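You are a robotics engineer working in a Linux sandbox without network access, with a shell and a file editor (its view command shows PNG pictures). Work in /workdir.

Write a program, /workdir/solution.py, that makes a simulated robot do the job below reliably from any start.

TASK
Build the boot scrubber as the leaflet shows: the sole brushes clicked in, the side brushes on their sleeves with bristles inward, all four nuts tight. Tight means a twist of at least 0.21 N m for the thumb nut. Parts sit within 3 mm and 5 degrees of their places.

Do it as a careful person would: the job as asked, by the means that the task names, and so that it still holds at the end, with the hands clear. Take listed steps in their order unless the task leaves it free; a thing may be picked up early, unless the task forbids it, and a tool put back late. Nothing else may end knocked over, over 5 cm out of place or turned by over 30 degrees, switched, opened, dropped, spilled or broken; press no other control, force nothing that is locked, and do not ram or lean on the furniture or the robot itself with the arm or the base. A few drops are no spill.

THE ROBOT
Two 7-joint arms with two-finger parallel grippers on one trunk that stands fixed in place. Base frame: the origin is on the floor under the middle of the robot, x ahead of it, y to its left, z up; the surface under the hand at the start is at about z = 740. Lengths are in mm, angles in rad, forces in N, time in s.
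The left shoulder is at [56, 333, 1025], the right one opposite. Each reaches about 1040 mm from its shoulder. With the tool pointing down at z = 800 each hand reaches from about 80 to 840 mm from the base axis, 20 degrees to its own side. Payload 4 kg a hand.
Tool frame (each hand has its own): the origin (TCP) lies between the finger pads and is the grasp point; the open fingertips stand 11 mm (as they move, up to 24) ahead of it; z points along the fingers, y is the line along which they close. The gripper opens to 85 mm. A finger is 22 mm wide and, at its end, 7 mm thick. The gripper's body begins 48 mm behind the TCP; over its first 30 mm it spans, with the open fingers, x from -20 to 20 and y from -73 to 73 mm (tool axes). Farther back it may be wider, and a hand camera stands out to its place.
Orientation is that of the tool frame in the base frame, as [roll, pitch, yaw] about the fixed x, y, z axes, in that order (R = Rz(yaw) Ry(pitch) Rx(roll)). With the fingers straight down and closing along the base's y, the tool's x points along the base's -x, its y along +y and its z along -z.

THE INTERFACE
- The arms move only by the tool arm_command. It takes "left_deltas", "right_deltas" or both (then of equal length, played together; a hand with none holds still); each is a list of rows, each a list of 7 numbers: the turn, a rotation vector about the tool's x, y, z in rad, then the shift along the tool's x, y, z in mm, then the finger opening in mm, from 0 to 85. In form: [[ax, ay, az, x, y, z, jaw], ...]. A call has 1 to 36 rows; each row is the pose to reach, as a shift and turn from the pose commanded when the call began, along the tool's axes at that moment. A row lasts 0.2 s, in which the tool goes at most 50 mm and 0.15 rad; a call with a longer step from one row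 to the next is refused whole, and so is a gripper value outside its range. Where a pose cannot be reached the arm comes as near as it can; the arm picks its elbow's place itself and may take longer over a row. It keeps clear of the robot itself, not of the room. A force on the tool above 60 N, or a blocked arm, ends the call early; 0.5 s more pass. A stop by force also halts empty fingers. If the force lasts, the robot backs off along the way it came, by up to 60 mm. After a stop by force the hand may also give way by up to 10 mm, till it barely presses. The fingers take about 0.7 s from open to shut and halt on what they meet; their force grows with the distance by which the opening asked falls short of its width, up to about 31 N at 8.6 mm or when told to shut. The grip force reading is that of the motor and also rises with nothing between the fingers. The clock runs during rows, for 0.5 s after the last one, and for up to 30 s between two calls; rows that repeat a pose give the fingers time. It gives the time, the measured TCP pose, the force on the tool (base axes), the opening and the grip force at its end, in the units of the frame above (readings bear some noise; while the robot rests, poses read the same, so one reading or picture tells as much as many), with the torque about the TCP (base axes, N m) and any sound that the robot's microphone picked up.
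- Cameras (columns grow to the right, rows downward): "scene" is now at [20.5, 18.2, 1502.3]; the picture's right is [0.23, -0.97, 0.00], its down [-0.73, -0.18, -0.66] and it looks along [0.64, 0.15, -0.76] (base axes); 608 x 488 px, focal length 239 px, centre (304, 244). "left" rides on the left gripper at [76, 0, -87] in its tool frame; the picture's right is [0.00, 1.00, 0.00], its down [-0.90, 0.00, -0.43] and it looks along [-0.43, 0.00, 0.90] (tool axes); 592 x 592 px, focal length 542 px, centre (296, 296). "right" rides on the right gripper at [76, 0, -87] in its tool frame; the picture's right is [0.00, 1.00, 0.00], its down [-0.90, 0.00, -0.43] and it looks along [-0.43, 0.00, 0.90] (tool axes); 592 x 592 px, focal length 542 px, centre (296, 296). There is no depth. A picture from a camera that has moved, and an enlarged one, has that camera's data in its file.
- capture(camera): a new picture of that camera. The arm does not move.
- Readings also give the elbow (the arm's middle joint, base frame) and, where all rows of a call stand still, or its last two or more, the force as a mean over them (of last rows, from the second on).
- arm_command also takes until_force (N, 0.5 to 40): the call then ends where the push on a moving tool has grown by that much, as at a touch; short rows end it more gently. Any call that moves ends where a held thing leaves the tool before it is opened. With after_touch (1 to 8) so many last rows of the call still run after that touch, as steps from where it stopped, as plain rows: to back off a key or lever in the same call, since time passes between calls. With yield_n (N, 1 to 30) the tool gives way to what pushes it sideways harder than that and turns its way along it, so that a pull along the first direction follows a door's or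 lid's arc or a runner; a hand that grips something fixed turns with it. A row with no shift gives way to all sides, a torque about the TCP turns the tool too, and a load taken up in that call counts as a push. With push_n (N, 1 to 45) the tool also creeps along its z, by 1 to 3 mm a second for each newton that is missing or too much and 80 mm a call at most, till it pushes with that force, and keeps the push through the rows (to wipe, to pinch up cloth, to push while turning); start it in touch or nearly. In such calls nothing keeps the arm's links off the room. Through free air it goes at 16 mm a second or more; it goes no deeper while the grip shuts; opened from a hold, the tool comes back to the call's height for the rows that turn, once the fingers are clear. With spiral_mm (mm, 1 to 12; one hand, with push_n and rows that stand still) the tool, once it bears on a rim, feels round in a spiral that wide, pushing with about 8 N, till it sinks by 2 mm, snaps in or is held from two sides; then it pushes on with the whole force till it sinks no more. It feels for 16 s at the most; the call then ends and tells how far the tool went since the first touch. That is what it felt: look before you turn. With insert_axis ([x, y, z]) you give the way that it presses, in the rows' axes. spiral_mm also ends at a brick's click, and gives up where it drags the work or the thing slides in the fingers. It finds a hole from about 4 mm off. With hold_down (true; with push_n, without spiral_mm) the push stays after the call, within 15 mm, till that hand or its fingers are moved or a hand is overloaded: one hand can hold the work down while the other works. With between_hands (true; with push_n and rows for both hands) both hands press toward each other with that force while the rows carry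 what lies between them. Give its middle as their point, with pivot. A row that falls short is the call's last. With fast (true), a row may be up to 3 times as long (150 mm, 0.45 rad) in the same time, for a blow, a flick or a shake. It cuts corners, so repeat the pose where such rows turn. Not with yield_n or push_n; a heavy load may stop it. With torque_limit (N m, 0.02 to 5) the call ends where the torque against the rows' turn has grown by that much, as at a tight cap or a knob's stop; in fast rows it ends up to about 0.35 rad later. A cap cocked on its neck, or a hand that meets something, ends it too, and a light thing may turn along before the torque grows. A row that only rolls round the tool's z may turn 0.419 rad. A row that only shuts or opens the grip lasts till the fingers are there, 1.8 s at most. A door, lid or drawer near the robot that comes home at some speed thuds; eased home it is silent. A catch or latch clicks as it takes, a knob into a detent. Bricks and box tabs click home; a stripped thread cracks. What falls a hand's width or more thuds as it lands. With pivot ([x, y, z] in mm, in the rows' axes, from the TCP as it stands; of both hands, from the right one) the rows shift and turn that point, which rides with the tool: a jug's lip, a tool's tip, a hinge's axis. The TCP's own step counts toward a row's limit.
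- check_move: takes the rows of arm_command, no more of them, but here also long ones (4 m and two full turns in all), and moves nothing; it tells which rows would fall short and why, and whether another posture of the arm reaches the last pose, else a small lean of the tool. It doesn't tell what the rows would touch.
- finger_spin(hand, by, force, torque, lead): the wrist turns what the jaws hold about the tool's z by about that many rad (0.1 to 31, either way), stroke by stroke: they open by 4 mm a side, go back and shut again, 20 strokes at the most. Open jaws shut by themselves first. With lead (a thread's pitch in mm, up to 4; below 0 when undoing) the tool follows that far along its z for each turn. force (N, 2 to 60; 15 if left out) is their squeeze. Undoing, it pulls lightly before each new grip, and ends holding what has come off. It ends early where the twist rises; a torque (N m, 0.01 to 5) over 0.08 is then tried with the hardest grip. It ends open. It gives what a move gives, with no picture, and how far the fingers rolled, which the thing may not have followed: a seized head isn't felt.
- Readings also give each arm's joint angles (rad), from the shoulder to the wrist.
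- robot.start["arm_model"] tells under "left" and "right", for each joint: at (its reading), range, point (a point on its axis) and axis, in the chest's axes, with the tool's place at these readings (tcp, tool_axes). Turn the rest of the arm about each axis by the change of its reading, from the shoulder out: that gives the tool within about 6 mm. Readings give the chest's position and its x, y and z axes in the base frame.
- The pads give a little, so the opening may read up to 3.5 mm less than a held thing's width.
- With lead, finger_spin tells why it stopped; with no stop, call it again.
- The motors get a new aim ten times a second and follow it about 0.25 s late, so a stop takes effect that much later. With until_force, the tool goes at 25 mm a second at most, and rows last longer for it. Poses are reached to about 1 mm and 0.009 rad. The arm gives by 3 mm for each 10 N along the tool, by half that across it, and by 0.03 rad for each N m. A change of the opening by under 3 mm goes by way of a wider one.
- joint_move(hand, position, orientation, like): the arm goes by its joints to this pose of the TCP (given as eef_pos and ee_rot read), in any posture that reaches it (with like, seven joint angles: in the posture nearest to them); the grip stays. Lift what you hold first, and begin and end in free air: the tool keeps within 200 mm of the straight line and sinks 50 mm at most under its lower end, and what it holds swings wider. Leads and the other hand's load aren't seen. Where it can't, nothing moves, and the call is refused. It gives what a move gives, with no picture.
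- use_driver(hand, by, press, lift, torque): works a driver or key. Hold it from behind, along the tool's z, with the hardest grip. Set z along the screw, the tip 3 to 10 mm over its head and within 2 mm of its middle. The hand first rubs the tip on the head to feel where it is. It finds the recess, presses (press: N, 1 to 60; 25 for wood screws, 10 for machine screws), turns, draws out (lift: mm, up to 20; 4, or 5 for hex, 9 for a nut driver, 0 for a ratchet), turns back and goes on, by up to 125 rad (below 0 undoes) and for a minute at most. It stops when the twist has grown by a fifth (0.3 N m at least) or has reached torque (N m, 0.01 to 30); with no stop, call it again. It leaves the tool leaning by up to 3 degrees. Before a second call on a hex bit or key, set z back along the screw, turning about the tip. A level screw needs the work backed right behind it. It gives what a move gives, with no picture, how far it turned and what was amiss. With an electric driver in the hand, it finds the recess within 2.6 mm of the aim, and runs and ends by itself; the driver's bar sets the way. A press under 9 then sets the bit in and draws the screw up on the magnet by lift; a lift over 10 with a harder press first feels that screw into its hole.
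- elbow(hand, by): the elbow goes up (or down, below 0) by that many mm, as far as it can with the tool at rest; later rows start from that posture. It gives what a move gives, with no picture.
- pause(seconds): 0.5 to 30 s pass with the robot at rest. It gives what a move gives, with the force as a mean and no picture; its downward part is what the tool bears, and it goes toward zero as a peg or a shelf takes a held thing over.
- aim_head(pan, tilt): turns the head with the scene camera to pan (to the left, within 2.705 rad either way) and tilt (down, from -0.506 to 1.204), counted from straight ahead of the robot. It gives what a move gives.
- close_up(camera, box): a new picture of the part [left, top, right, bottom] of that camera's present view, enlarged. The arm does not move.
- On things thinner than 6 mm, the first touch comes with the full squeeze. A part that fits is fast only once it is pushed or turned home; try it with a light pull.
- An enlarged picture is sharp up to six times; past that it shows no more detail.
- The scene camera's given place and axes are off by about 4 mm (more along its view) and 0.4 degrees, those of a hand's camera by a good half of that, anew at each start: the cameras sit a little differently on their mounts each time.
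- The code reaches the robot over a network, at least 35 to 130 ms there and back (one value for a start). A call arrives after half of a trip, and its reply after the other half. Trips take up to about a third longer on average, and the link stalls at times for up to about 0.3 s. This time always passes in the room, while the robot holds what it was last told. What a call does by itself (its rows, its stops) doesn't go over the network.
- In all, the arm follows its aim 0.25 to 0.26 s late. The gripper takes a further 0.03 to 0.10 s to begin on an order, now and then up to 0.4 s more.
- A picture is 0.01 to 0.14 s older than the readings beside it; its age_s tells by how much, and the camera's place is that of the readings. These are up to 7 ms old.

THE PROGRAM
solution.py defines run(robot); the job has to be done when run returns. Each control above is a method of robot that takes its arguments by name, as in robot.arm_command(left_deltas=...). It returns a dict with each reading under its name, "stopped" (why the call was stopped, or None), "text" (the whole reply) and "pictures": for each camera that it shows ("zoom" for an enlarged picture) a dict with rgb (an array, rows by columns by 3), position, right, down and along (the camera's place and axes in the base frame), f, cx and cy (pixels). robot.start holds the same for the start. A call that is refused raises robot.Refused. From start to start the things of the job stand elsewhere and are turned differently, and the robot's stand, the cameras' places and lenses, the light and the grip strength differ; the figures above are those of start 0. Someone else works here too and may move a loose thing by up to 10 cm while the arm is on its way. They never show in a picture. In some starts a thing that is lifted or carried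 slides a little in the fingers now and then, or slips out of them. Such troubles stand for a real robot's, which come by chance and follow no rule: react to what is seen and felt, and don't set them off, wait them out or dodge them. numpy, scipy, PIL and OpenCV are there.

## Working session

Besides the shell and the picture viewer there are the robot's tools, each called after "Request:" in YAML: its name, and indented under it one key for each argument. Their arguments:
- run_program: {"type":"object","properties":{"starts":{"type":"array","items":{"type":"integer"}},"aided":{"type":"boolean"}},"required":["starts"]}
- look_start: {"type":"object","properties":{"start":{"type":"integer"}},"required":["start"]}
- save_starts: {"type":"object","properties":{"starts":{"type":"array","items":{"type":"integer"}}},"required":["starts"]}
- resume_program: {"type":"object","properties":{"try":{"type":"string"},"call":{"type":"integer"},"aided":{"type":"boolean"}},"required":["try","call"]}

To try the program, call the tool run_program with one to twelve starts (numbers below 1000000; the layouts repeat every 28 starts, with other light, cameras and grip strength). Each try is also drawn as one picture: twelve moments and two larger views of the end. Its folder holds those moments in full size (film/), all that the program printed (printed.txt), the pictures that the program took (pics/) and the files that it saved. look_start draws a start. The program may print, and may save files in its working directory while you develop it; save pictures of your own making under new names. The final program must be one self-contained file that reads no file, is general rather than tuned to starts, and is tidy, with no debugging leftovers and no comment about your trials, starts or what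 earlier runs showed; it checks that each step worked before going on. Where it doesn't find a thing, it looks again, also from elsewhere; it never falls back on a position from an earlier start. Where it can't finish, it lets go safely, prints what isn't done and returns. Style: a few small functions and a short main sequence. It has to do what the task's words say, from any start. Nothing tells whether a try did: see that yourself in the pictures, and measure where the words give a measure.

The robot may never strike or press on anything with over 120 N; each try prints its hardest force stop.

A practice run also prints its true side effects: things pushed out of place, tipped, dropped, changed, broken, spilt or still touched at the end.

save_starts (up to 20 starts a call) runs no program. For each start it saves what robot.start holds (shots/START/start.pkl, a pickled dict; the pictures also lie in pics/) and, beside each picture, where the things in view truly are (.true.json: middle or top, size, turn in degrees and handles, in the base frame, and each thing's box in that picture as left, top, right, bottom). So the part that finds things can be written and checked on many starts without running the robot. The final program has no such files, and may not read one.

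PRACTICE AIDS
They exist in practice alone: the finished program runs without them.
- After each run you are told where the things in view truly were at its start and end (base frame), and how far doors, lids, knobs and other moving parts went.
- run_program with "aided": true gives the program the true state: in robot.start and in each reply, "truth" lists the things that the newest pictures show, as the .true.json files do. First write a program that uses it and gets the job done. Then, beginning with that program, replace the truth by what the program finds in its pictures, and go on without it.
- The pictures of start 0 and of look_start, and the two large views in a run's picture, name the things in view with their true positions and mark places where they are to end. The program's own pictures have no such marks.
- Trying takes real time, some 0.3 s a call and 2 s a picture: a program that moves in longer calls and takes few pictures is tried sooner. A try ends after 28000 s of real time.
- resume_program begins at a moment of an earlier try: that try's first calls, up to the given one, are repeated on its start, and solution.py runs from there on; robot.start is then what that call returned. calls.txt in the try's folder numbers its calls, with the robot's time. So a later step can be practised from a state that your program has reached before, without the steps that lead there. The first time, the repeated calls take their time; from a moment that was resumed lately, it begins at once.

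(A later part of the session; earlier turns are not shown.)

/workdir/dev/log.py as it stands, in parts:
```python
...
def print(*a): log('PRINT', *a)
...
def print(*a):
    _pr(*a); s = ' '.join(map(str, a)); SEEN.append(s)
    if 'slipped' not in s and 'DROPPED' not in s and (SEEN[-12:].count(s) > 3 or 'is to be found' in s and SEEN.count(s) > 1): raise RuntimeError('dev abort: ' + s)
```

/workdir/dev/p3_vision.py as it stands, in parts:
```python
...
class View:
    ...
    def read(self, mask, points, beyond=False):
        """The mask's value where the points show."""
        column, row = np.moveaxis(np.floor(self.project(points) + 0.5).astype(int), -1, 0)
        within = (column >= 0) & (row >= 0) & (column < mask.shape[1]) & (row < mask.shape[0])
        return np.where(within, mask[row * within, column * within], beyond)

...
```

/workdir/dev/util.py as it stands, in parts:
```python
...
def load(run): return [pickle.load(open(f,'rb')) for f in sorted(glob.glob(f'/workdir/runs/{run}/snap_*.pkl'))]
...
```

Request:
run_program:
  starts: [308,309,310,311,312,313,314,315,316,317,318,319]

```text
start 308: the program ran to its end; ended at 1828 s after 672 calls; force stops 0; side effects: none; picture: runs/029_start308/film.png
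truly, at the start (base frame, mm): scrubber plate middle [500.0, 72.0, 799.0], turned -89.0 degrees; side brush middle [561.0, -142.0, 762.0], turned -176.0 degrees; side brush middle [447.0, -302.0, 762.0], turned 0.0 degrees; spacer sleeve middle [348.0, 173.0, 765.0], turned 147.0 degrees; spacer sleeve middle [665.0, 168.0, 765.0], turned 142.0 degrees; spacer sleeve middle [326.0, 400.0, 765.0], turned 125.0 degrees; spacer sleeve middle [606.0, 222.0, 765.0], turned 77.0 degrees; sole brush middle [378.0, 351.0, 762.0], turned 94.0 degrees; sole brush middle [484.0, 403.0, 762.0], turned -174.0 degrees; sole brush middle [479.0, 537.0, 762.0], turned 4.0 degrees; thumb nut middle [336.0, 4.0, 748.0], turned 37.0 degrees; thumb nut middle [684.0, 71.0, 748.0], turned -142.0 degrees; thumb nut middle [630.0, -365.0, 748.0], turned 35.0 degrees; thumb nut middle [651.0, 14.0, 748.0], turned -16.0 degrees
truly, at the end (base frame, mm): scrubber plate middle [500.0, 72.0, 799.0], turned -89.0 degrees; side brush middle [499.0, 150.0, 821.0], turned -179.0 degrees; side brush middle [502.0, -6.0, 821.0], turned 1.0 degrees; spacer sleeve middle [436.0, -21.0, 774.0], turned 118.0 degrees; spacer sleeve middle [432.0, 163.0, 774.0], turned 135.0 degrees; sole brush middle [500.0, 72.0, 772.0], turned 92.0 degrees; sole brush middle [566.0, 73.0, 772.0], turned 91.0 degrees; sole brush middle [434.0, 70.0, 772.0], turned -89.0 degrees; thumb nut middle [432.0, 162.0, 851.0], turned 72.0 degrees; thumb nut middle [564.0, 165.0, 851.0], turned 162.0 degrees; thumb nut middle [436.0, -22.0, 851.0], turned 78.0 degrees; thumb nut middle [568.0, -19.0, 851.0], turned -70.0 degrees
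trouble: a nut slipped from the fingers
The boot scrubber is built.

start 309: the program ran to its end; ended at 2126 s after 825 calls; force stops 0; side effects: none; picture: runs/029_start309/film.png
truly, at the start (base frame, mm): scrubber plate middle [585.0, -103.0, 799.0], turned -92.0 degrees; side brush middle [539.0, -275.0, 762.0], turned -1.0 degrees; side brush middle [605.0, -540.0, 762.0], turned 16.0 degrees; spacer sleeve middle [436.0, 287.0, 765.0], turned -160.0 degrees; spacer sleeve middle [426.0, -39.0, 765.0], turned -41.0 degrees; spacer sleeve middle [790.0, -38.0, 765.0], turned -31.0 degrees; spacer sleeve middle [870.0, 179.0, 765.0], turned 130.0 degrees; sole brush middle [738.0, 89.0, 762.0], turned -93.0 degrees; sole brush middle [609.0, 99.0, 762.0], turned -43.0 degrees; sole brush middle [454.0, 215.0, 762.0], turned 156.0 degrees; thumb nut middle [750.0, -271.0, 748.0], turned 38.0 degrees; thumb nut middle [667.0, -401.0, 748.0], turned -61.0 degrees; thumb nut middle [615.0, -390.0, 748.0], turned -83.0 degrees; thumb nut middle [758.0, -336.0, 748.0], turned 110.0 degrees
truly, at the end (base frame, mm): scrubber plate middle [585.0, -104.0, 799.0], turned -92.0 degrees; side brush middle [588.0, -26.0, 821.0], turned 178.0 degrees; side brush middle [583.0, -181.0, 821.0], turned -2.0 degrees; spacer sleeve middle [522.0, -10.0, 774.0], turned 147.0 degrees; spacer sleeve middle [517.0, -193.0, 774.0], turned -47.0 degrees; spacer sleeve middle [649.0, -197.0, 774.0], turned -87.0 degrees; spacer sleeve middle [654.0, -14.0, 774.0], turned -24.0 degrees; sole brush middle [585.0, -104.0, 772.0], turned -92.0 degrees; sole brush middle [519.0, -102.0, 772.0], turned -92.0 degrees; sole brush middle [651.0, -105.0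, 772.0], turned -91.0 degrees; thumb nut middle [522.0, -10.0, 851.0], turned 48.0 degrees; thumb nut middle [517.0, -194.0, 851.0], turned -92.0 degrees; thumb nut middle [649.0, -197.0, 851.0], turned -124.0 degrees; thumb nut middle [654.0, -14.0, 851.0], turned 75.0 degrees
trouble: a sole brush slipped from the fingers
trouble: a sole brush slipped from the fingers
The boot scrubber is built.

start 310: the program ran to its end; ended at 1919 s after 730 calls; force stops 0; side effects: none; picture: runs/029_start310/film.png
truly, at the start (base frame, mm): scrubber plate middle [436.0, -158.0, 799.0], turned 95.0 degrees; side brush middle [674.0, -199.0, 762.0], turned -82.0 degrees; side brush middle [792.0, -396.0, 762.0], turned 112.0 degrees; spacer sleeve middle [469.0, 23.0, 765.0], turned -150.0 degrees; spacer sleeve middle [408.0, 136.0, 765.0], turned 148.0 degrees; spacer sleeve middle [567.0, 176.0, 765.0], turned 178.0 degrees; spacer sleeve middle [706.0, 124.0, 765.0], turned -129.0 degrees; sole brush middle [338.0, 192.0, 762.0], turned 105.0 degrees; sole brush middle [478.0, 123.0, 762.0], turned 93.0 degrees; sole brush middle [638.0, 22.0, 762.0], turned 86.0 degrees; thumb nut middle [593.0, -212.0, 748.0], turned -48.0 degrees; thumb nut middle [416.0, -398.0, 748.0], turned -24.0 degrees; thumb nut middle [411.0, -455.0, 748.0], turned 60.0 degrees; thumb nut middle [524.0, -345.0, 748.0], turned -88.0 degrees; leaflet middle [848.0, -42.0, 873.0], turned -91.0 degrees
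truly, at the end (base frame, mm): scrubber plate middle [436.0, -158.0, 799.0], turned 95.0 degrees; side brush middle [430.0, -80.0, 821.0], turned -175.0 degrees; side brush middle [443.0, -236.0, 821.0], turned 5.0 degrees; spacer sleeve middle [379.0, -256.0, 774.0], turned 160.0 degrees; spacer sleeve middle [363.0, -72.0, 774.0], turned 107.0 degrees; spacer sleeve middle [495.0, -61.0, 774.0], turned 144.0 degrees; spacer sleeve middle [510.0, -244.0, 774.0], turned -160.0 degrees; sole brush middle [502.0, -152.0, 772.0], turned 95.0 degrees; sole brush middle [370.0, -164.0, 772.0], turned 95.0 degrees; sole brush middle [436.0, -158.0, 772.0], turned -85.0 degrees; thumb nut middle [363.0, -72.0, 851.0], turned -103.0 degrees; thumb nut middle [494.0, -61.0, 851.0], turned -34.0 degrees; thumb nut middle [510.0, -244.0, 851.0], turned 103.0 degrees; thumb nut middle [378.0, -255.0, 851.0], turned -84.0 degrees; shoe nozzle middle [590.0, 925.0, 793.0], turned -90.0 degrees
trouble: a sole brush is not where it was
The boot scrubber is built.

start 311: the program ran to its end; ended at 2282 s after 895 calls; force stops 0; side effects: none; picture: runs/029_start311/film.png
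truly, at the start (base frame, mm): scrubber plate middle [613.0, -58.0, 799.0], turned 107.0 degrees; side brush middle [444.0, -276.0, 762.0], turned 21.0 degrees; side brush middle [585.0, -467.0, 762.0], turned -45.0 degrees; spacer sleeve middle [410.0, 9.0, 765.0], turned 136.0 degrees; spacer sleeve middle [459.0, 388.0, 765.0], turned 39.0 degrees; spacer sleeve middle [729.0, 136.0, 765.0], turned -36.0 degrees; spacer sleeve middle [631.0, 120.0, 765.0], turned 118.0 degrees; sole brush middle [473.0, 168.0, 762.0], turned -157.0 degrees; sole brush middle [819.0, 197.0, 762.0], turned -96.0 degrees; sole brush middle [573.0, 207.0, 762.0], turned -96.0 degrees; thumb nut middle [653.0, -283.0, 748.0], turned -44.0 degrees; thumb nut middle [823.0, -368.0, 748.0], turned -168.0 degrees; thumb nut middle [626.0, -347.0, 748.0], turned 104.0 degrees; thumb nut middle [400.0, -414.0, 748.0], turned 9.0 degrees
truly, at the end (base frame, mm): scrubber plate middle [612.0, -60.0, 799.0], turned 106.0 degrees; side brush middle [634.0, -134.0, 821.0], turned 16.0 degrees; side brush middle [590.0, 16.0, 821.0], turned -164.0 degrees; spacer sleeve middle [574.0, -166.0, 774.0], turned 102.0 degrees; spacer sleeve middle [522.0, 10.0, 774.0], turned -10.0 degrees; sole brush middle [548.0, -78.0, 772.0], turned 106.0 degrees; sole brush middle [675.0, -41.0, 772.0], turned 106.0 degrees; sole brush middle [612.0, -60.0, 772.0], turned -74.0 degrees; thumb nut middle [523.0, 11.0, 851.0], turned -64.0 degrees; thumb nut middle [701.0, -130.0, 851.0], turned -113.0 degrees; thumb nut middle [574.0, -166.0, 851.0], turned 58.0 degrees; thumb nut middle [649.0, 47.0, 851.0], turned 47.0 degrees; shoe nozzle middle [640.0, 925.0, 793.0], turned -90.0 degrees
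trouble: a nut slipped from the fingers
trouble: a nut slipped from the fingers
The boot scrubber is built.

start 312: the program ran to its end; ended at 2491 s after 909 calls; force stops 0; side effects: none; picture: runs/029_start312/film.png
truly, at the start (base frame, mm): scrubber plate middle [688.0, 15.0, 799.0], turned -116.0 degrees; side brush middle [562.0, -215.0, 762.0], turned -19.0 degrees; side brush middle [578.0, -434.0, 762.0], turned -165.0 degrees; spacer sleeve middle [619.0, 453.0, 765.0], turned 81.0 degrees; spacer sleeve middle [708.0, 265.0, 765.0], turned -127.0 degrees; spacer sleeve middle [753.0, 218.0, 765.0], turned 3.0 degrees; spacer sleeve middle [547.0, 459.0, 765.0], turned -68.0 degrees; sole brush middle [617.0, 233.0, 762.0], turned 174.0 degrees; sole brush middle [908.0, 209.0, 762.0], turned -171.0 degrees; sole brush middle [491.0, -19.0, 762.0], turned 101.0 degrees; thumb nut middle [868.0, -288.0, 748.0], turned -55.0 degrees; thumb nut middle [787.0, -262.0, 748.0], turned -13.0 degrees; thumb nut middle [753.0, -511.0, 748.0], turned -133.0 degrees; thumb nut middle [729.0, -371.0, 748.0], turned 67.0 degrees
truly, at the end (base frame, mm): scrubber plate middle [626.0, 102.0, 799.0], turned -117.0 degrees; side brush middle [591.0, 33.0, 821.0], turned -27.0 degrees; side brush middle [661.0, 172.0, 821.0], turned 153.0 degrees; spacer sleeve middle [609.0, 214.0, 774.0], turned 60.0 degrees; spacer sleeve middle [644.0, -10.0, 774.0], turned -145.0 degrees; spacer sleeve middle [727.0, 155.0, 774.0], turned 48.0 degrees; spacer sleeve middle [527.0, 50.0, 774.0], turned -118.0 degrees; sole brush middle [626.0, 102.0, 772.0], turned -117.0 degrees; sole brush middle [685.0, 73.0, 772.0], turned -117.0 degrees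; sole brush middle [567.0, 132.0, 772.0], turned -117.0 degrees; thumb nut middle [727.0, 155.0, 851.0], turned -79.0 degrees; thumb nut middle [609.0, 214.0, 851.0], turned -16.0 degrees; thumb nut middle [644.0, -10.0, 851.0], turned -178.0 degrees; thumb nut middle [526.0, 50.0, 851.0], turned 78.0 degrees
The boot scrubber is built.

start 313: the program ran to its end; ended at 2065 s after 743 calls; force stops 0; side effects: none; picture: runs/029_start313/film.png
truly, at the start (base frame, mm): scrubber plate middle [582.0, 107.0, 799.0], turned -7.0 degrees; side brush middle [786.0, -133.0, 762.0], turned -84.0 degrees; side brush middle [580.0, -249.0, 762.0], turned -158.0 degrees; spacer sleeve middle [445.0, 550.0, 765.0], turned 92.0 degrees; spacer sleeve middle [750.0, 292.0, 765.0], turned -60.0 degrees; spacer sleeve middle [601.0, 535.0, 765.0], turned -167.0 degrees; spacer sleeve middle [664.0, 267.0, 765.0], turned -50.0 degrees; sole brush middle [575.0, 332.0, 762.0], turned -60.0 degrees; sole brush middle [783.0, 378.0, 762.0], turned -2.0 degrees; sole brush middle [683.0, 557.0, 762.0], turned 114.0 degrees; thumb nut middle [629.0, -375.0, 748.0], turned -42.0 degrees; thumb nut middle [580.0, -53.0, 748.0], turned 141.0 degrees; thumb nut middle [554.0, -384.0, 748.0], turned 26.0 degrees; thumb nut middle [608.0, -152.0, 748.0], turned 62.0 degrees
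truly, at the end (base frame, mm): scrubber plate middle [582.0, 107.0, 799.0], turned -7.0 degrees; side brush middle [659.0, 98.0, 821.0], turned 83.0 degrees; side brush middle [504.0, 116.0, 821.0], turned -97.0 degrees; spacer sleeve middle [497.0, 183.0, 774.0], turned 18.0 degrees; spacer sleeve middle [666.0, 31.0, 774.0], turned -85.0 degrees; spacer sleeve middle [482.0, 52.0, 774.0], turned 148.0 degrees; spacer sleeve middle [681.0, 162.0, 774.0], turned -47.0 degrees; sole brush middle [589.0, 173.0, 772.0], turned -7.0 degrees; sole brush middle [582.0, 107.0, 772.0], turned -7.0 degrees; sole brush middle [574.0, 41.0, 772.0], turned 174.0 degrees; thumb nut middle [666.0, 31.0, 851.0], turned -35.0 degrees; thumb nut middle [498.0, 183.0, 851.0], turned 99.0 degrees; thumb nut middle [483.0, 52.0, 851.0], turned 68.0 degrees; thumb nut middle [681.0, 162.0, 851.0], turned 86.0 degrees
The boot scrubber is built.

start 314: the program ran to its end; ended at 2145 s after 804 calls; force stops 0; side effects: none; picture: runs/029_start314/film.png
truly, at the start (base frame, mm): scrubber plate middle [609.0, 89.0, 799.0], turned -9.0 degrees; side brush middle [568.0, -111.0, 762.0], turned 9.0 degrees; side brush middle [488.0, -254.0, 762.0], turned -180.0 degrees; spacer sleeve middle [599.0, 391.0, 765.0], turned 88.0 degrees; spacer sleeve middle [700.0, 478.0, 765.0], turned -151.0 degrees; spacer sleeve middle [596.0, 536.0, 765.0], turned -23.0 degrees; spacer sleeve middle [436.0, 470.0, 773.0], turned 5.0 degrees; sole brush middle [466.0, 324.0, 762.0], turned -56.0 degrees; sole brush middle [547.0, 289.0, 762.0], turned -90.0 degrees; sole brush middle [670.0, 305.0, 762.0], turned -144.0 degrees; thumb nut middle [645.0, -252.0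, 748.0], turned 135.0 degrees; thumb nut middle [394.0, -117.0, 748.0], turned -128.0 degrees; thumb nut middle [734.0, -200.0, 748.0], turned -10.0 degrees; thumb nut middle [626.0, -312.0, 748.0], turned 33.0 degrees
truly, at the end (base frame, mm): scrubber plate middle [591.0, 93.0, 799.0], turned -9.0 degrees; side brush middle [667.0, 80.0, 821.0], turned 81.0 degrees; side brush middle [513.0, 105.0, 821.0], turned -99.0 degrees; spacer sleeve middle [510.0, 172.0, 774.0], turned 80.0 degrees; spacer sleeve middle [672.0, 14.0, 774.0], turned 174.0 degrees; spacer sleeve middle [490.0, 42.0, 774.0], turned -67.0 degrees; sole brush middle [591.0, 93.0, 772.0], turned -8.0 degrees; sole brush middle [601.0, 158.0, 772.0], turned -8.0 degrees; sole brush middle [581.0, 28.0, 772.0], turned 171.0 degrees; thumb nut middle [692.0, 144.0, 851.0], turned 151.0 degrees; thumb nut middle [490.0, 42.0, 851.0], turned -112.0 degrees; thumb nut middle [672.0, 14.0, 851.0], turned 4.0 degrees; thumb nut middle [510.0, 172.0, 851.0], turned 19.0 degrees
trouble: a sole brush is not where it was
The boot scrubber is built.

start 315: the program ran to its end; ended at 1818 s after 663 calls; force stops 0; side effects: none; picture: runs/029_start315/film.png
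truly, at the start (base frame, mm): scrubber plate middle [498.0, -30.0, 799.0], turned -90.0 degrees; side brush middle [406.0, -201.0, 762.0], turned 178.0 degrees; side brush middle [457.0, -305.0, 762.0], turned -168.0 degrees; spacer sleeve middle [576.0, 156.0, 765.0], turned -107.0 degrees; spacer sleeve middle [624.0, 223.0, 765.0], turned 121.0 degrees; spacer sleeve middle [320.0, 31.0, 765.0], turned 158.0 degrees; spacer sleeve middle [328.0, 314.0, 765.0], turned -48.0 degrees; sole brush middle [466.0, 507.0, 762.0], turned -72.0 degrees; sole brush middle [325.0, 165.0, 762.0], turned -87.0 degrees; sole brush middle [690.0, 344.0, 762.0], turned 71.0 degrees; thumb nut middle [708.0, -75.0, 748.0], turned -15.0 degrees; thumb nut middle [660.0, -251.0, 748.0], turned 139.0 degrees; thumb nut middle [595.0, -277.0, 748.0], turned 146.0 degrees; thumb nut middle [375.0, -414.0, 748.0], turned -64.0 degrees
truly, at the end (base frame, mm): scrubber plate middle [498.0, -30.0, 799.0], turned -90.0 degrees; side brush middle [498.0, -107.0, 821.0], turned 0.0 degrees; side brush middle [498.0, 48.0, 821.0], turned 180.0 degrees; spacer sleeve middle [433.0, -122.0, 774.0], turned -95.0 degrees; spacer sleeve middle [564.0, 62.0, 774.0], turned 90.0 degrees; spacer sleeve middle [432.0, 62.0, 774.0], turned 171.0 degrees; spacer sleeve middle [564.0, -121.0, 774.0], turned -145.0 degrees; sole brush middle [564.0, -30.0, 772.0], turned 90.0 degrees; sole brush middle [432.0, -30.0, 772.0], turned -89.0 degrees; sole brush middle [498.0, -30.0, 772.0], turned -90.0 degrees; thumb nut middle [432.0, 62.0, 851.0], turned -84.0 degrees; thumb nut middle [564.0, -122.0, 851.0], turned 116.0 degrees; thumb nut middle [432.0, -122.0, 851.0], turned 115.0 degrees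; thumb nut middle [564.0, 62.0, 851.0], turned -75.0 degrees; shoe nozzle middle [590.0, 975.0, 793.0], turned -90.0 degrees
The boot scrubber is built.

start 316: the program ran to its end; ended at 2316 s after 837 calls; force stops 0; side effects: none; picture: runs/029_start316/film.png
truly, at the start (base frame, mm): scrubber plate middle [560.0, -138.0, 799.0], turned -175.0 degrees; side brush middle [548.0, -479.0, 762.0], turned -17.0 degrees; side brush middle [783.0, -277.0, 762.0], turned 109.0 degrees; spacer sleeve middle [589.0, 340.0, 773.0], turned -83.0 degrees; spacer sleeve middle [659.0, 142.0, 765.0], turned 21.0 degrees; spacer sleeve middle [477.0, 234.0, 765.0], turned -145.0 degrees; spacer sleeve middle [654.0, 196.0, 765.0], turned 63.0 degrees; sole brush middle [529.0, 151.0, 762.0], turned -174.0 degrees; sole brush middle [771.0, 25.0, 762.0], turned -140.0 degrees; sole brush middle [755.0, 364.0, 762.0], turned -39.0 degrees; thumb nut middle [595.0, -302.0, 748.0], turned -175.0 degrees; thumb nut middle [742.0, -474.0, 748.0], turned 140.0 degrees; thumb nut middle [760.0, -69.0, 748.0], turned 84.0 degrees; thumb nut middle [485.0, -305.0, 748.0], turned -150.0 degrees
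truly, at the end (base frame, mm): scrubber plate middle [560.0, -139.0, 799.0], turned -175.0 degrees; side brush middle [639.0, -132.0, 821.0], turned 95.0 degrees; side brush middle [483.0, -145.0, 821.0], turned -86.0 degrees; spacer sleeve middle [657.0, -197.0, 774.0], turned 127.0 degrees; spacer sleeve middle [647.0, -65.0, 774.0], turned -9.0 degrees; spacer sleeve middle [464.0, -80.0, 774.0], turned 176.0 degrees; spacer sleeve middle [474.0, -212.0, 774.0], turned 63.0 degrees; sole brush middle [555.0, -73.0, 772.0], turned -175.0 degrees; sole brush middle [565.0, -204.0, 772.0], turned -175.0 degrees; sole brush middle [560.0, -139.0, 772.0], turned 5.0 degrees; thumb nut middle [474.0, -212.0, 851.0], turned 164.0 degrees; thumb nut middle [657.0, -197.0, 851.0], turned 130.0 degrees; thumb nut middle [647.0, -66.0, 851.0], turned 65.0 degrees; thumb nut middle [463.0, -80.0, 851.0], turned -17.0 degrees
trouble: a side brush is not where it was
The boot scrubber is built.

start 317: the program ran to its end; ended at 1981 s after 745 calls; force stops 0; side effects: none; picture: runs/029_start317/film.png
truly, at the start (base frame, mm): scrubber plate middle [530.0, 34.0, 799.0], turned -94.0 degrees; side brush middle [734.0, -480.0, 762.0], turned -176.0 degrees; side brush middle [500.0, -418.0, 762.0], turned 135.0 degrees; spacer sleeve middle [625.0, 203.0, 765.0], turned 58.0 degrees; spacer sleeve middle [554.0, 263.0, 765.0], turned 102.0 degrees; spacer sleeve middle [626.0, 268.0, 765.0], turned 88.0 degrees; spacer sleeve middle [595.0, 412.0, 773.0], turned -162.0 degrees; sole brush middle [366.0, 29.0, 762.0], turned -101.0 degrees; sole brush middle [516.0, 561.0, 762.0], turned 11.0 degrees; sole brush middle [462.0, 249.0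, 762.0], turned 134.0 degrees; thumb nut middle [682.0, -107.0, 748.0], turned -36.0 degrees; thumb nut middle [430.0, -189.0, 748.0], turned -77.0 degrees; thumb nut middle [703.0, 17.0, 748.0], turned 82.0 degrees; thumb nut middle [521.0, -264.0, 748.0], turned 44.0 degrees
truly, at the end (base frame, mm): scrubber plate middle [530.0, 34.0, 799.0], turned -95.0 degrees; side brush middle [524.0, -44.0, 821.0], turned -5.0 degrees; side brush middle [536.0, 112.0, 821.0], turned 175.0 degrees; spacer sleeve middle [603.0, 120.0, 774.0], turned 9.0 degrees; spacer sleeve middle [471.0, 131.0, 774.0], turned 93.0 degrees; spacer sleeve middle [457.0, -53.0, 774.0], turned 36.0 degrees; sole brush middle [596.0, 28.0, 772.0], turned -94.0 degrees; sole brush middle [530.0, 34.0, 772.0], turned -95.0 degrees; sole brush middle [464.0, 39.0, 772.0], turned 86.0 degrees; thumb nut middle [471.0, 131.0, 851.0], turned -48.0 degrees; thumb nut middle [457.0, -53.0, 851.0], turned -129.0 degrees; thumb nut middle [603.0, 120.0, 851.0], turned 56.0 degrees; thumb nut middle [589.0, -63.0, 851.0], turned 11.0 degrees
trouble: a sole brush is not where it was
The boot scrubber is built.

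start 318: the program ran to its end; ended at 1893 s after 721 calls; force stops 0; side effects: none; picture: runs/029_start318/film.png
truly, at the start (base frame, mm): scrubber plate middle [548.0, 70.0, 799.0], turned -90.0 degrees; side brush middle [559.0, -167.0, 762.0], turned 11.0 degrees; side brush middle [610.0, -416.0, 762.0], turned -68.0 degrees; spacer sleeve middle [427.0, 306.0, 765.0], turned 108.0 degrees; spacer sleeve middle [522.0, 325.0, 765.0], turned 142.0 degrees; spacer sleeve middle [696.0, 585.0, 765.0], turned 13.0 degrees; spacer sleeve middle [508.0, 226.0, 765.0], turned 79.0 degrees; sole brush middle [514.0, 569.0, 762.0], turned -6.0 degrees; sole brush middle [709.0, 294.0, 762.0], turned 53.0 degrees; sole brush middle [825.0, 387.0, 762.0], turned 116.0 degrees; thumb nut middle [757.0, -267.0, 748.0], turned -165.0 degrees; thumb nut middle [735.0, -146.0, 748.0], turned -156.0 degrees; thumb nut middle [467.0, -275.0, 748.0], turned -122.0 degrees; thumb nut middle [403.0, -378.0, 748.0], turned -10.0 degrees
truly, at the end (base frame, mm): scrubber plate middle [548.0, 70.0, 799.0], turned -90.0 degrees; side brush middle [549.0, 148.0, 821.0], turned 180.0 degrees; side brush middle [548.0, -7.0, 821.0], turned 0.0 degrees; spacer sleeve middle [482.0, 162.0, 774.0], turned 85.0 degrees; spacer sleeve middle [482.0, -22.0, 774.0], turned 93.0 degrees; spacer sleeve middle [613.0, -23.0, 774.0], turned -50.0 degrees; spacer sleeve middle [614.0, 162.0, 774.0], turned 27.0 degrees; sole brush middle [482.0, 70.0, 772.0], turned -91.0 degrees; sole brush middle [614.0, 70.0, 772.0], turned -90.0 degrees; sole brush middle [548.0, 70.0, 772.0], turned 90.0 degrees; thumb nut middle [482.0, 162.0, 851.0], turned 151.0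 degrees; thumb nut middle [614.0, 162.0, 851.0], turned -154.0 degrees; thumb nut middle [482.0, -22.0, 851.0], turned -169.0 degrees; thumb nut middle [614.0, -22.0, 851.0], turned -51.0 degrees
trouble: a side brush is not where it was
The boot scrubber is built.

start 319: the program ran to its end; ended at 2213 s after 830 calls; force stops 0; side effects: none; picture: runs/029_start319/film.png
truly, at the start (base frame, mm): scrubber plate middle [593.0, -144.0, 799.0], turned 95.0 degrees; side brush middle [762.0, -93.0, 762.0], turned -93.0 degrees; side brush middle [523.0, -519.0, 762.0], turned 52.0 degrees; spacer sleeve middle [480.0, 26.0, 765.0], turned -76.0 degrees; spacer sleeve middle [777.0, 204.0, 765.0], turned -38.0 degrees; spacer sleeve middle [621.0, 37.0, 765.0], turned -94.0 degrees; spacer sleeve middle [457.0, 192.0, 765.0], turned -168.0 degrees; sole brush middle [649.0, 146.0, 762.0], turned 49.0 degrees; sole brush middle [536.0, 160.0, 762.0], turned 71.0 degrees; sole brush middle [572.0, 320.0, 762.0], turned -3.0 degrees; thumb nut middle [428.0, -230.0, 748.0], turned -118.0 degrees; thumb nut middle [554.0, -360.0, 748.0], turned -74.0 degrees; thumb nut middle [458.0, -310.0, 748.0], turned -129.0 degrees; thumb nut middle [897.0, -475.0, 748.0], turned 103.0 degrees
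truly, at the end (base frame, mm): scrubber plate middle [593.0, -144.0, 799.0], turned 95.0 degrees; side brush middle [586.0, -66.0, 821.0], turned -175.0 degrees; side brush middle [600.0, -221.0, 821.0], turned 5.0 degrees; spacer sleeve middle [536.0, -241.0, 774.0], turned -138.0 degrees; spacer sleeve middle [519.0, -58.0, 774.0], turned 177.0 degrees; sole brush middle [527.0, -150.0, 772.0], turned -84.0 degrees; sole brush middle [658.0, -138.0, 772.0], turned 95.0 degrees; sole brush middle [593.0, -144.0, 772.0], turned 95.0 degrees; thumb nut middle [667.0, -229.0, 851.0], turned -168.0 degrees; thumb nut middle [535.0, -241.0, 851.0], turned -98.0 degrees; thumb nut middle [518.0, -58.0, 851.0], turned -170.0 degrees; thumb nut middle [650.0, -46.0, 851.0], turned -110.0 degrees; shoe nozzle middle [690.0, 875.0, 793.0], turned -90.0 degrees
trouble: a nut slipped from the fingers
The boot scrubber is built.
```

```bash
cd /workdir; cmp solution.py /tmp/solution_026.py && echo same; ls runs | tail -16; ls runs/029_start308 runs/029_start308/film; ls runs/029_start308/pics | wc -l; ls runs/029_start308/pics | tail -8; tail -5 runs/029_start308/calls.txt | cut -c1-250; cat runs/029_start308/printed.txt
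```

```text
same
025_start108
025_start109
025_start110
025_start111
029_start308
029_start309
029_start310
029_start311
029_start312
029_start313
029_start314
029_start315
029_start316
029_start317
029_start318
029_start319
runs/029_start308:
calls.txt
film
film.png
pics
printed.txt
solution.py

runs/029_start308/film:
00_0s.png
01_34s.png
02_110s.png
03_175s.png
04_245s.png
05_343s.png
06_532s.png
07_710s.png
08_921s.png
09_1153s.png
10_1518s.png
11_1828s.png
186
656_left.json
656_left.png
688_left.json
688_left.png
693_left.json
693_left.png
723_left.json
723_left.png
668 1820.8 s pause
669 1821.6 s arm_command
670 1822.7 s pause
671 1826.7 s arm_command
672 1827.8 s pause
trouble: a nut slipped from the fingers
The boot scrubber is built.
```

View /workdir/runs/029_start311/film.png

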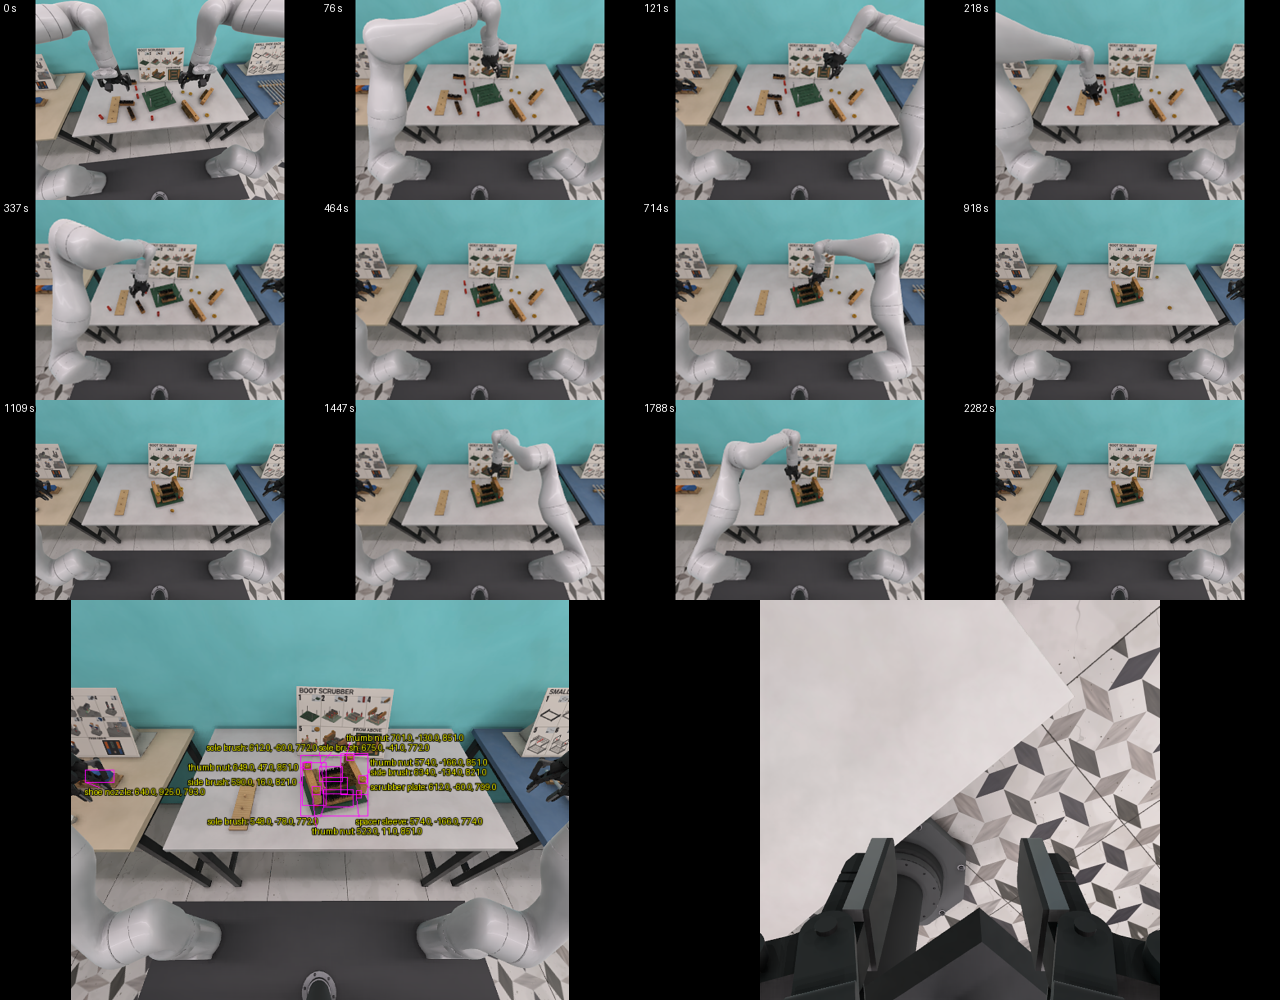

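```bash
cd /workdir; cat > dev/end029.py <<'E'
import numpy as np
# true end states as reported by run_program (rounded to 1 mm / 1 degree): plate, sides, sleeves, soles, nuts
D={
308:((500,72,-89),[(499,150,821,-179),(502,-6,821,1)],[(436,-21,774),(432,163,774)],[(500,72,772,92),(566,73,772,91),(434,70,772,-89)],[(432,162,851),(564,165,851),(436,-22,851),(568,-19,851)]),
309:((585,-104,-92),[(588,-26,821,178),(583,-181,821,-2)],[(522,-10,774),(517,-193,774),(649,-197,774),(654,-14,774)],[(585,-104,772,-92),(519,-102,772,-92),(651,-105,772,-91)],[(522,-10,851),(517,-194,851),(649,-197,851),(654,-14,851)]),
310:((436,-158,95),[(430,-80,821,-175),(443,-236,821,5)],[(379,-256,774),(363,-72,774),(495,-61,774),(510,-244,774)],[(502,-152,772,95),(370,-164,772,95),(436,-158,772,-85)],[(363,-72,851),(494,-61,851),(510,-244,851),(378,-255,851)]),
311:((612,-60,106),[(634,-134,821,16),(590,16,821,-164)],[(574,-166,774),(522,10,774)],[(548,-78,772,106),(675,-41,772,106),(612,-60,772,-74)],[(523,11,851),(701,-130,851),(574,-166,851),(649,47,851)]),
312:((626,102,-117),[(591,33,821,-27),(661,172,821,153)],[(609,214,774),(644,-10,774),(727,155,774),(527,50,774)],[(626,102,772,-117),(685,73,772,-117),(567,132,772,-117)],[(727,155,851),(609,214,851),(644,-10,851),(526,50,851)]),
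313:((582,107,-7),[(659,98,821,83),(504,116,821,-97)],[(497,183,774),(666,31,774),(482,52,774),(681,162,774)],[(589,173,772,-7),(582,107,772,-7),(574,41,772,174)],[(666,31,851),(498,183,851),(483,52,851),(681,162,851)]),
314:((591,93,-9),[(667,80,821,81),(513,105,821,-99)],[(510,172,774),(672,14,774),(490,42,774)],[(591,93,772,-8),(601,158,772,-8),(581,28,772,171)],[(692,144,851),(490,42,851),(672,14,851),(510,172,851)]),
315:((498,-30,-90),[(498,-107,821,0),(498,48,821,180)],[(433,-122,774),(564,62,774),(432,62,774),(564,-121,774)],[(564,-30,772,90),(432,-30,772,-89),(498,-30,772,-90)],[(432,62,851),(564,-122,851),(432,-122,851),(564,62,851)]),
316:((560,-139,-175),[(639,-132,821,95),(483,-145,821,-86)],[(657,-197,774),(647,-65,774),(464,-80,774),(474,-212,774)],[(555,-73,772,-175),(565,-204,772,-175),(560,-139,772,5)],[(474,-212,851),(657,-197,851),(647,-66,851),(463,-80,851)]),
317:((530,34,-95),[(524,-44,821,-5),(536,112,821,175)],[(603,120,774),(471,131,774),(457,-53,774)],[(596,28,772,-94),(530,34,772,-95),(464,39,772,86)],[(471,131,851),(457,-53,851),(603,120,851),(589,-63,851)]),
318:((548,70,-90),[(549,148,821,180),(548,-7,821,0)],[(482,162,774),(482,-22,774),(613,-23,774),(614,162,774)],[(482,70,772,-91),(614,70,772,-90),(548,70,772,90)],[(482,162,851),(614,162,851),(482,-22,851),(614,-22,851)]),
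319:((593,-144,95),[(586,-66,821,-175),(600,-221,821,5)],[(536,-241,774),(519,-58,774)],[(527,-150,772,-84),(658,-138,772,95),(593,-144,772,95)],[(667,-229,851),(535,-241,851),(518,-58,851),(650,-46,851)]),
}
posts=[(x,y) for x in(-92,92) for y in(-66,66)]
for s,(p,sd,sl,so,nu) in D.items():
    a=np.radians(p[2]); R=np.array([[np.cos(a),-np.sin(a)],[np.sin(a),np.cos(a)]])
    def e(ts,pl,z):
        d=[[np.linalg.norm(np.r_[(np.array(t[:2])-p[:2])@R-q,t[2]-z]) for q in pl] for t in ts]
        assert len({int(np.argmin(r)) for r in d})==len(ts)
        return round(max(map(min,d)),1)
    ang=max([abs((t[3]-p[2]+90)%180-90) for t in so]+[abs((t[3]-p[2])%180-90) for t in sd])
    print(s,'soles',e(so,[(0,y) for y in(-66,0,66)],772),'sleeves',e(sl,posts,774),f'({len(sl)} in view)','sides',e(sd,[(-78,0),(78,0)],821),'nuts',e(nu,posts,851),'deg',ang)
E
python dev/end029.py; ls runs/029_start308/pics | head -12; for s in 308 311 314 317 319; do ls runs/029_start$s/pics/*.png | wc -l; done; cat runs/029_start308/pics/723_left.json | head -c 600
```

```text
308 soles 0.8 sleeves 0.4 (2 in view) sides 0.6 nuts 0.9 deg 1
309 soles 1.3 sleeves 1.8 (4 in view) sides 1.2 nuts 1.8 deg 1
310 soles 0.4 sleeves 1.3 (4 in view) sides 0.9 nuts 0.8 deg 0
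311 soles 0.9 sleeves 1.2 (2 in view) sides 1.1 nuts 1.1 deg 0
312 soles 1.0 sleeves 1.6 (4 in view) sides 0.6 nuts 1.1 deg 0
313 soles 1.2 sleeves 1.9 (4 in view) sides 0.8 nuts 1.0 deg 1
314 soles 0.4 sleeves 0.7 (3 in view) sides 1.3 nuts 0.7 deg 1
315 soles 0.0 sleeves 1.0 (4 in view) sides 1.0 nuts 0.0 deg 1
316 soles 1.1 sleeves 1.9 (4 in view) sides 1.3 nuts 1.3 deg 1
317 soles 0.8 sleeves 1.3 (3 in view) sides 0.9 nuts 1.3 deg 1
318 soles 0.0 sleeves 1.4 (4 in view) sides 1.0 nuts 0.0 deg 1
319 soles 0.8 sleeves 0.8 (2 in view) sides 0.7 nuts 1.2 deg 1
000_left.json
000_left.png
000_right.json
000_right.png
000_scene.json
000_scene.png
028_scene.json
028_scene.png
029_zoom.json
029_zoom.png
030_zoom.json
030_zoom.png
93
113
106
95
99
{"position": [443.6, 89.4, 1096.8], "right": [-0.9801, -0.1981, 0.0006], "down": [-0.178, 0.8824, 0.4357], "along": [-0.0869, 0.427, -0.9001], "f": 541.6, "cx": 296.0, "cy": 296.0, "age_s": 0.034}
```

```bash
cd /workdir; for d in runs/029_start*; do echo "$(basename $d) spins $(grep -c finger_spin $d/calls.txt) $(cmp $d/solution.py solution.py && echo same-file)"; done; cat dev/twist.py | head -40; cat dev/snug.py | head -30
```

```text
029_start308 spins 12 same-file
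029_start309 spins 12 same-file
029_start310 spins 12 same-file
029_start311 spins 12 same-file
029_start312 spins 14 same-file
029_start313 spins 12 same-file
029_start314 spins 12 same-file
029_start315 spins 12 same-file
029_start316 spins 13 same-file
029_start317 spins 12 same-file
029_start318 spins 12 same-file
029_start319 spins 13 same-file

# ---- DEV: how twist grows with the nut's turn
def _run(robot):
    job = Job(robot)
    for arm in job.arms:
        persist(job, lambda: arm.calibrated, calibrate_hand, arm)
    job.surveyed = False
    for count, place in enumerate(PLACES[3:10]):
        persist(job, lambda: len(job.filled) > count, advance, place.kind)
    for k, place in enumerate([p for p in job.filled if p.kind is NUT]):
        persist(job, lambda: place in job.tight, tighten, place)
        grip = cheapest(best_grip(a, job.at(place, NUT.let_go), NUT.holds[0], job.obstacles(), False) for a in job.arms)
        a = job.use(grip.arm); a.jaw = 43; tool = raised(grip.tool(job.at(place)), 1.5)
        a.travel(tool); a.reach(tool); a.heard = ''
        def yaw():
            T = robot.capture(camera=a.side).get('truth') or []
            t = min([t for t in T if t['name'] == 'thumb nut'], key=lambda t: np.linalg.norm(t['centre'] - job.at(place).middle), default={})
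            return t.get('yaw'), t.get('centre'), [t['yaw'] for t in T if t['name'] == 'scrubber plate']
        def tq(n=10):
            v = []
            for _ in range(n): a.call('pause', seconds=0.7); v.append(a.read('torque')[2])
            return f"T {np.mean(v):.3f}+-{np.std(v):.3f} h{np.degrees(heading_and_lean(a.pose)[0]):.2f} w{a.read('width')} f{a.read('finger_force')} {a.heard}"
        def spin(**k):
            a.call('finger_spin', hand=a.side, **k); a.jaw = 43
            log('TORQUE spin', k, yaw(), a.heard, [l for l in a.reply['text'].split('\n') if l.startswith(('stop', 'the ', 'fingers', 'strokes'))])
        y0 = yaw()[0]; log('TORQUE final', y0)
        def back(): return (yaw()[0] - y0 + 180) % 360 - 180
        for j in range(6):
            spin(by=-0.35, torque=1.0, force=60)
            if back() > 14: break
        a.grip(43); a.grip(0); b = back()
        if b > 22: a.play([(0, 0, np.radians(b - 20) * (i + 1) / 10, 0, 0, 0) for i in range(10)])
        log('TORQUE shut', tq(), back())
        for j in range(22):
            a.play([(0, 0, 0.028, 0, 0, 0)] * 2); log('TORQUE turn', j, tq(), back())
        a.grip(43); log('TORQUE open', back())
        for t in (0.3, 0.3, 1.0, 1.0, 1.0):
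            spin(by=5, lead=1.25, torque=t)
        a.rise()
    for arm in job.arms: leave(arm)


# ---- DEV: how much the slow stroke adds
_snug = snug
def snug(a, tool):
    def yaw():
        T = a.robot.capture(camera=a.side).get('truth') or []
        t = min([t for t in T if t['name'] == 'thumb nut'], key=lambda t: np.linalg.norm(t['centre'] - tool[:3, 3]), default={})
        return t.get('yaw')
    out = [yaw()]
    for k in range(3):
        _snug(a, tool); out.append(yaw())
    log('TORQUE', out, a.heard)
```

```bash
cd /workdir; cat > dev/chk029.py <<'E'
import io,contextlib,glob,json,cv2,numpy as np
with contextlib.redirect_stdout(io.StringIO()): exec(open('dev/end029.py').read())
def proj(c,P):
    d=np.array(P,float)-c['position']; z=d@c['along']
    return np.c_[c['cx']+c['f']*(d@c['right'])/z, c['cy']+c['f']*(d@c['down'])/z]
def world(p,L):
    a=np.radians(p[2]); R=np.array([[np.cos(a),-np.sin(a)],[np.sin(a),np.cos(a)]]); L=np.array(L,float)
    return np.c_[L[:,:2]@R.T+p[:2],L[:,2]]
def tile(f,label,size):
    im=cv2.resize(cv2.imread(f),(size,size),interpolation=cv2.INTER_AREA); cv2.putText(im,label,(4,18),0,0.6,(255,0,255),2); return im
A,B=[],[]
for s,(p,*_) in D.items():
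    fs=sorted(f for f in glob.glob(f'runs/029_start{s}/pics/*.png') if 'left' in f or 'right' in f)
    best=[]
    for f in fs:
        c=json.load(open(f[:-3]+'json')); h=cv2.cvtColor(cv2.imread(f),cv2.COLOR_BGR2HSV); red=((h[...,0]<7)|(h[...,0]>172))&(h[...,1]>110)
        uv=proj(c,world(p,[(x,y,776) for x,y in posts])).round().astype(int)
        best.append((sum(min(red[max(v-12,0):v+12,max(u-12,0):u+12].mean(),.3) for u,v in uv if 0<u<592 and 0<v<592),f))
    if len(D[s][2])<4: A.append(tile(max(best)[1],f'{s} {max(best)[1][-13:-4]}',420))
    B.append(tile(fs[-1],str(s),320))
A.append(np.zeros_like(A[0]))
cv2.imwrite('pics/chk_sleeves.png',np.vstack([np.hstack(A[:3]),np.hstack(A[3:6])]))
cv2.imwrite('pics/chk_last.png',np.vstack([np.hstack(B[i:i+4]) for i in (0,4,8)]))
E
python dev/chk029.py && echo done
```

```text
done
```

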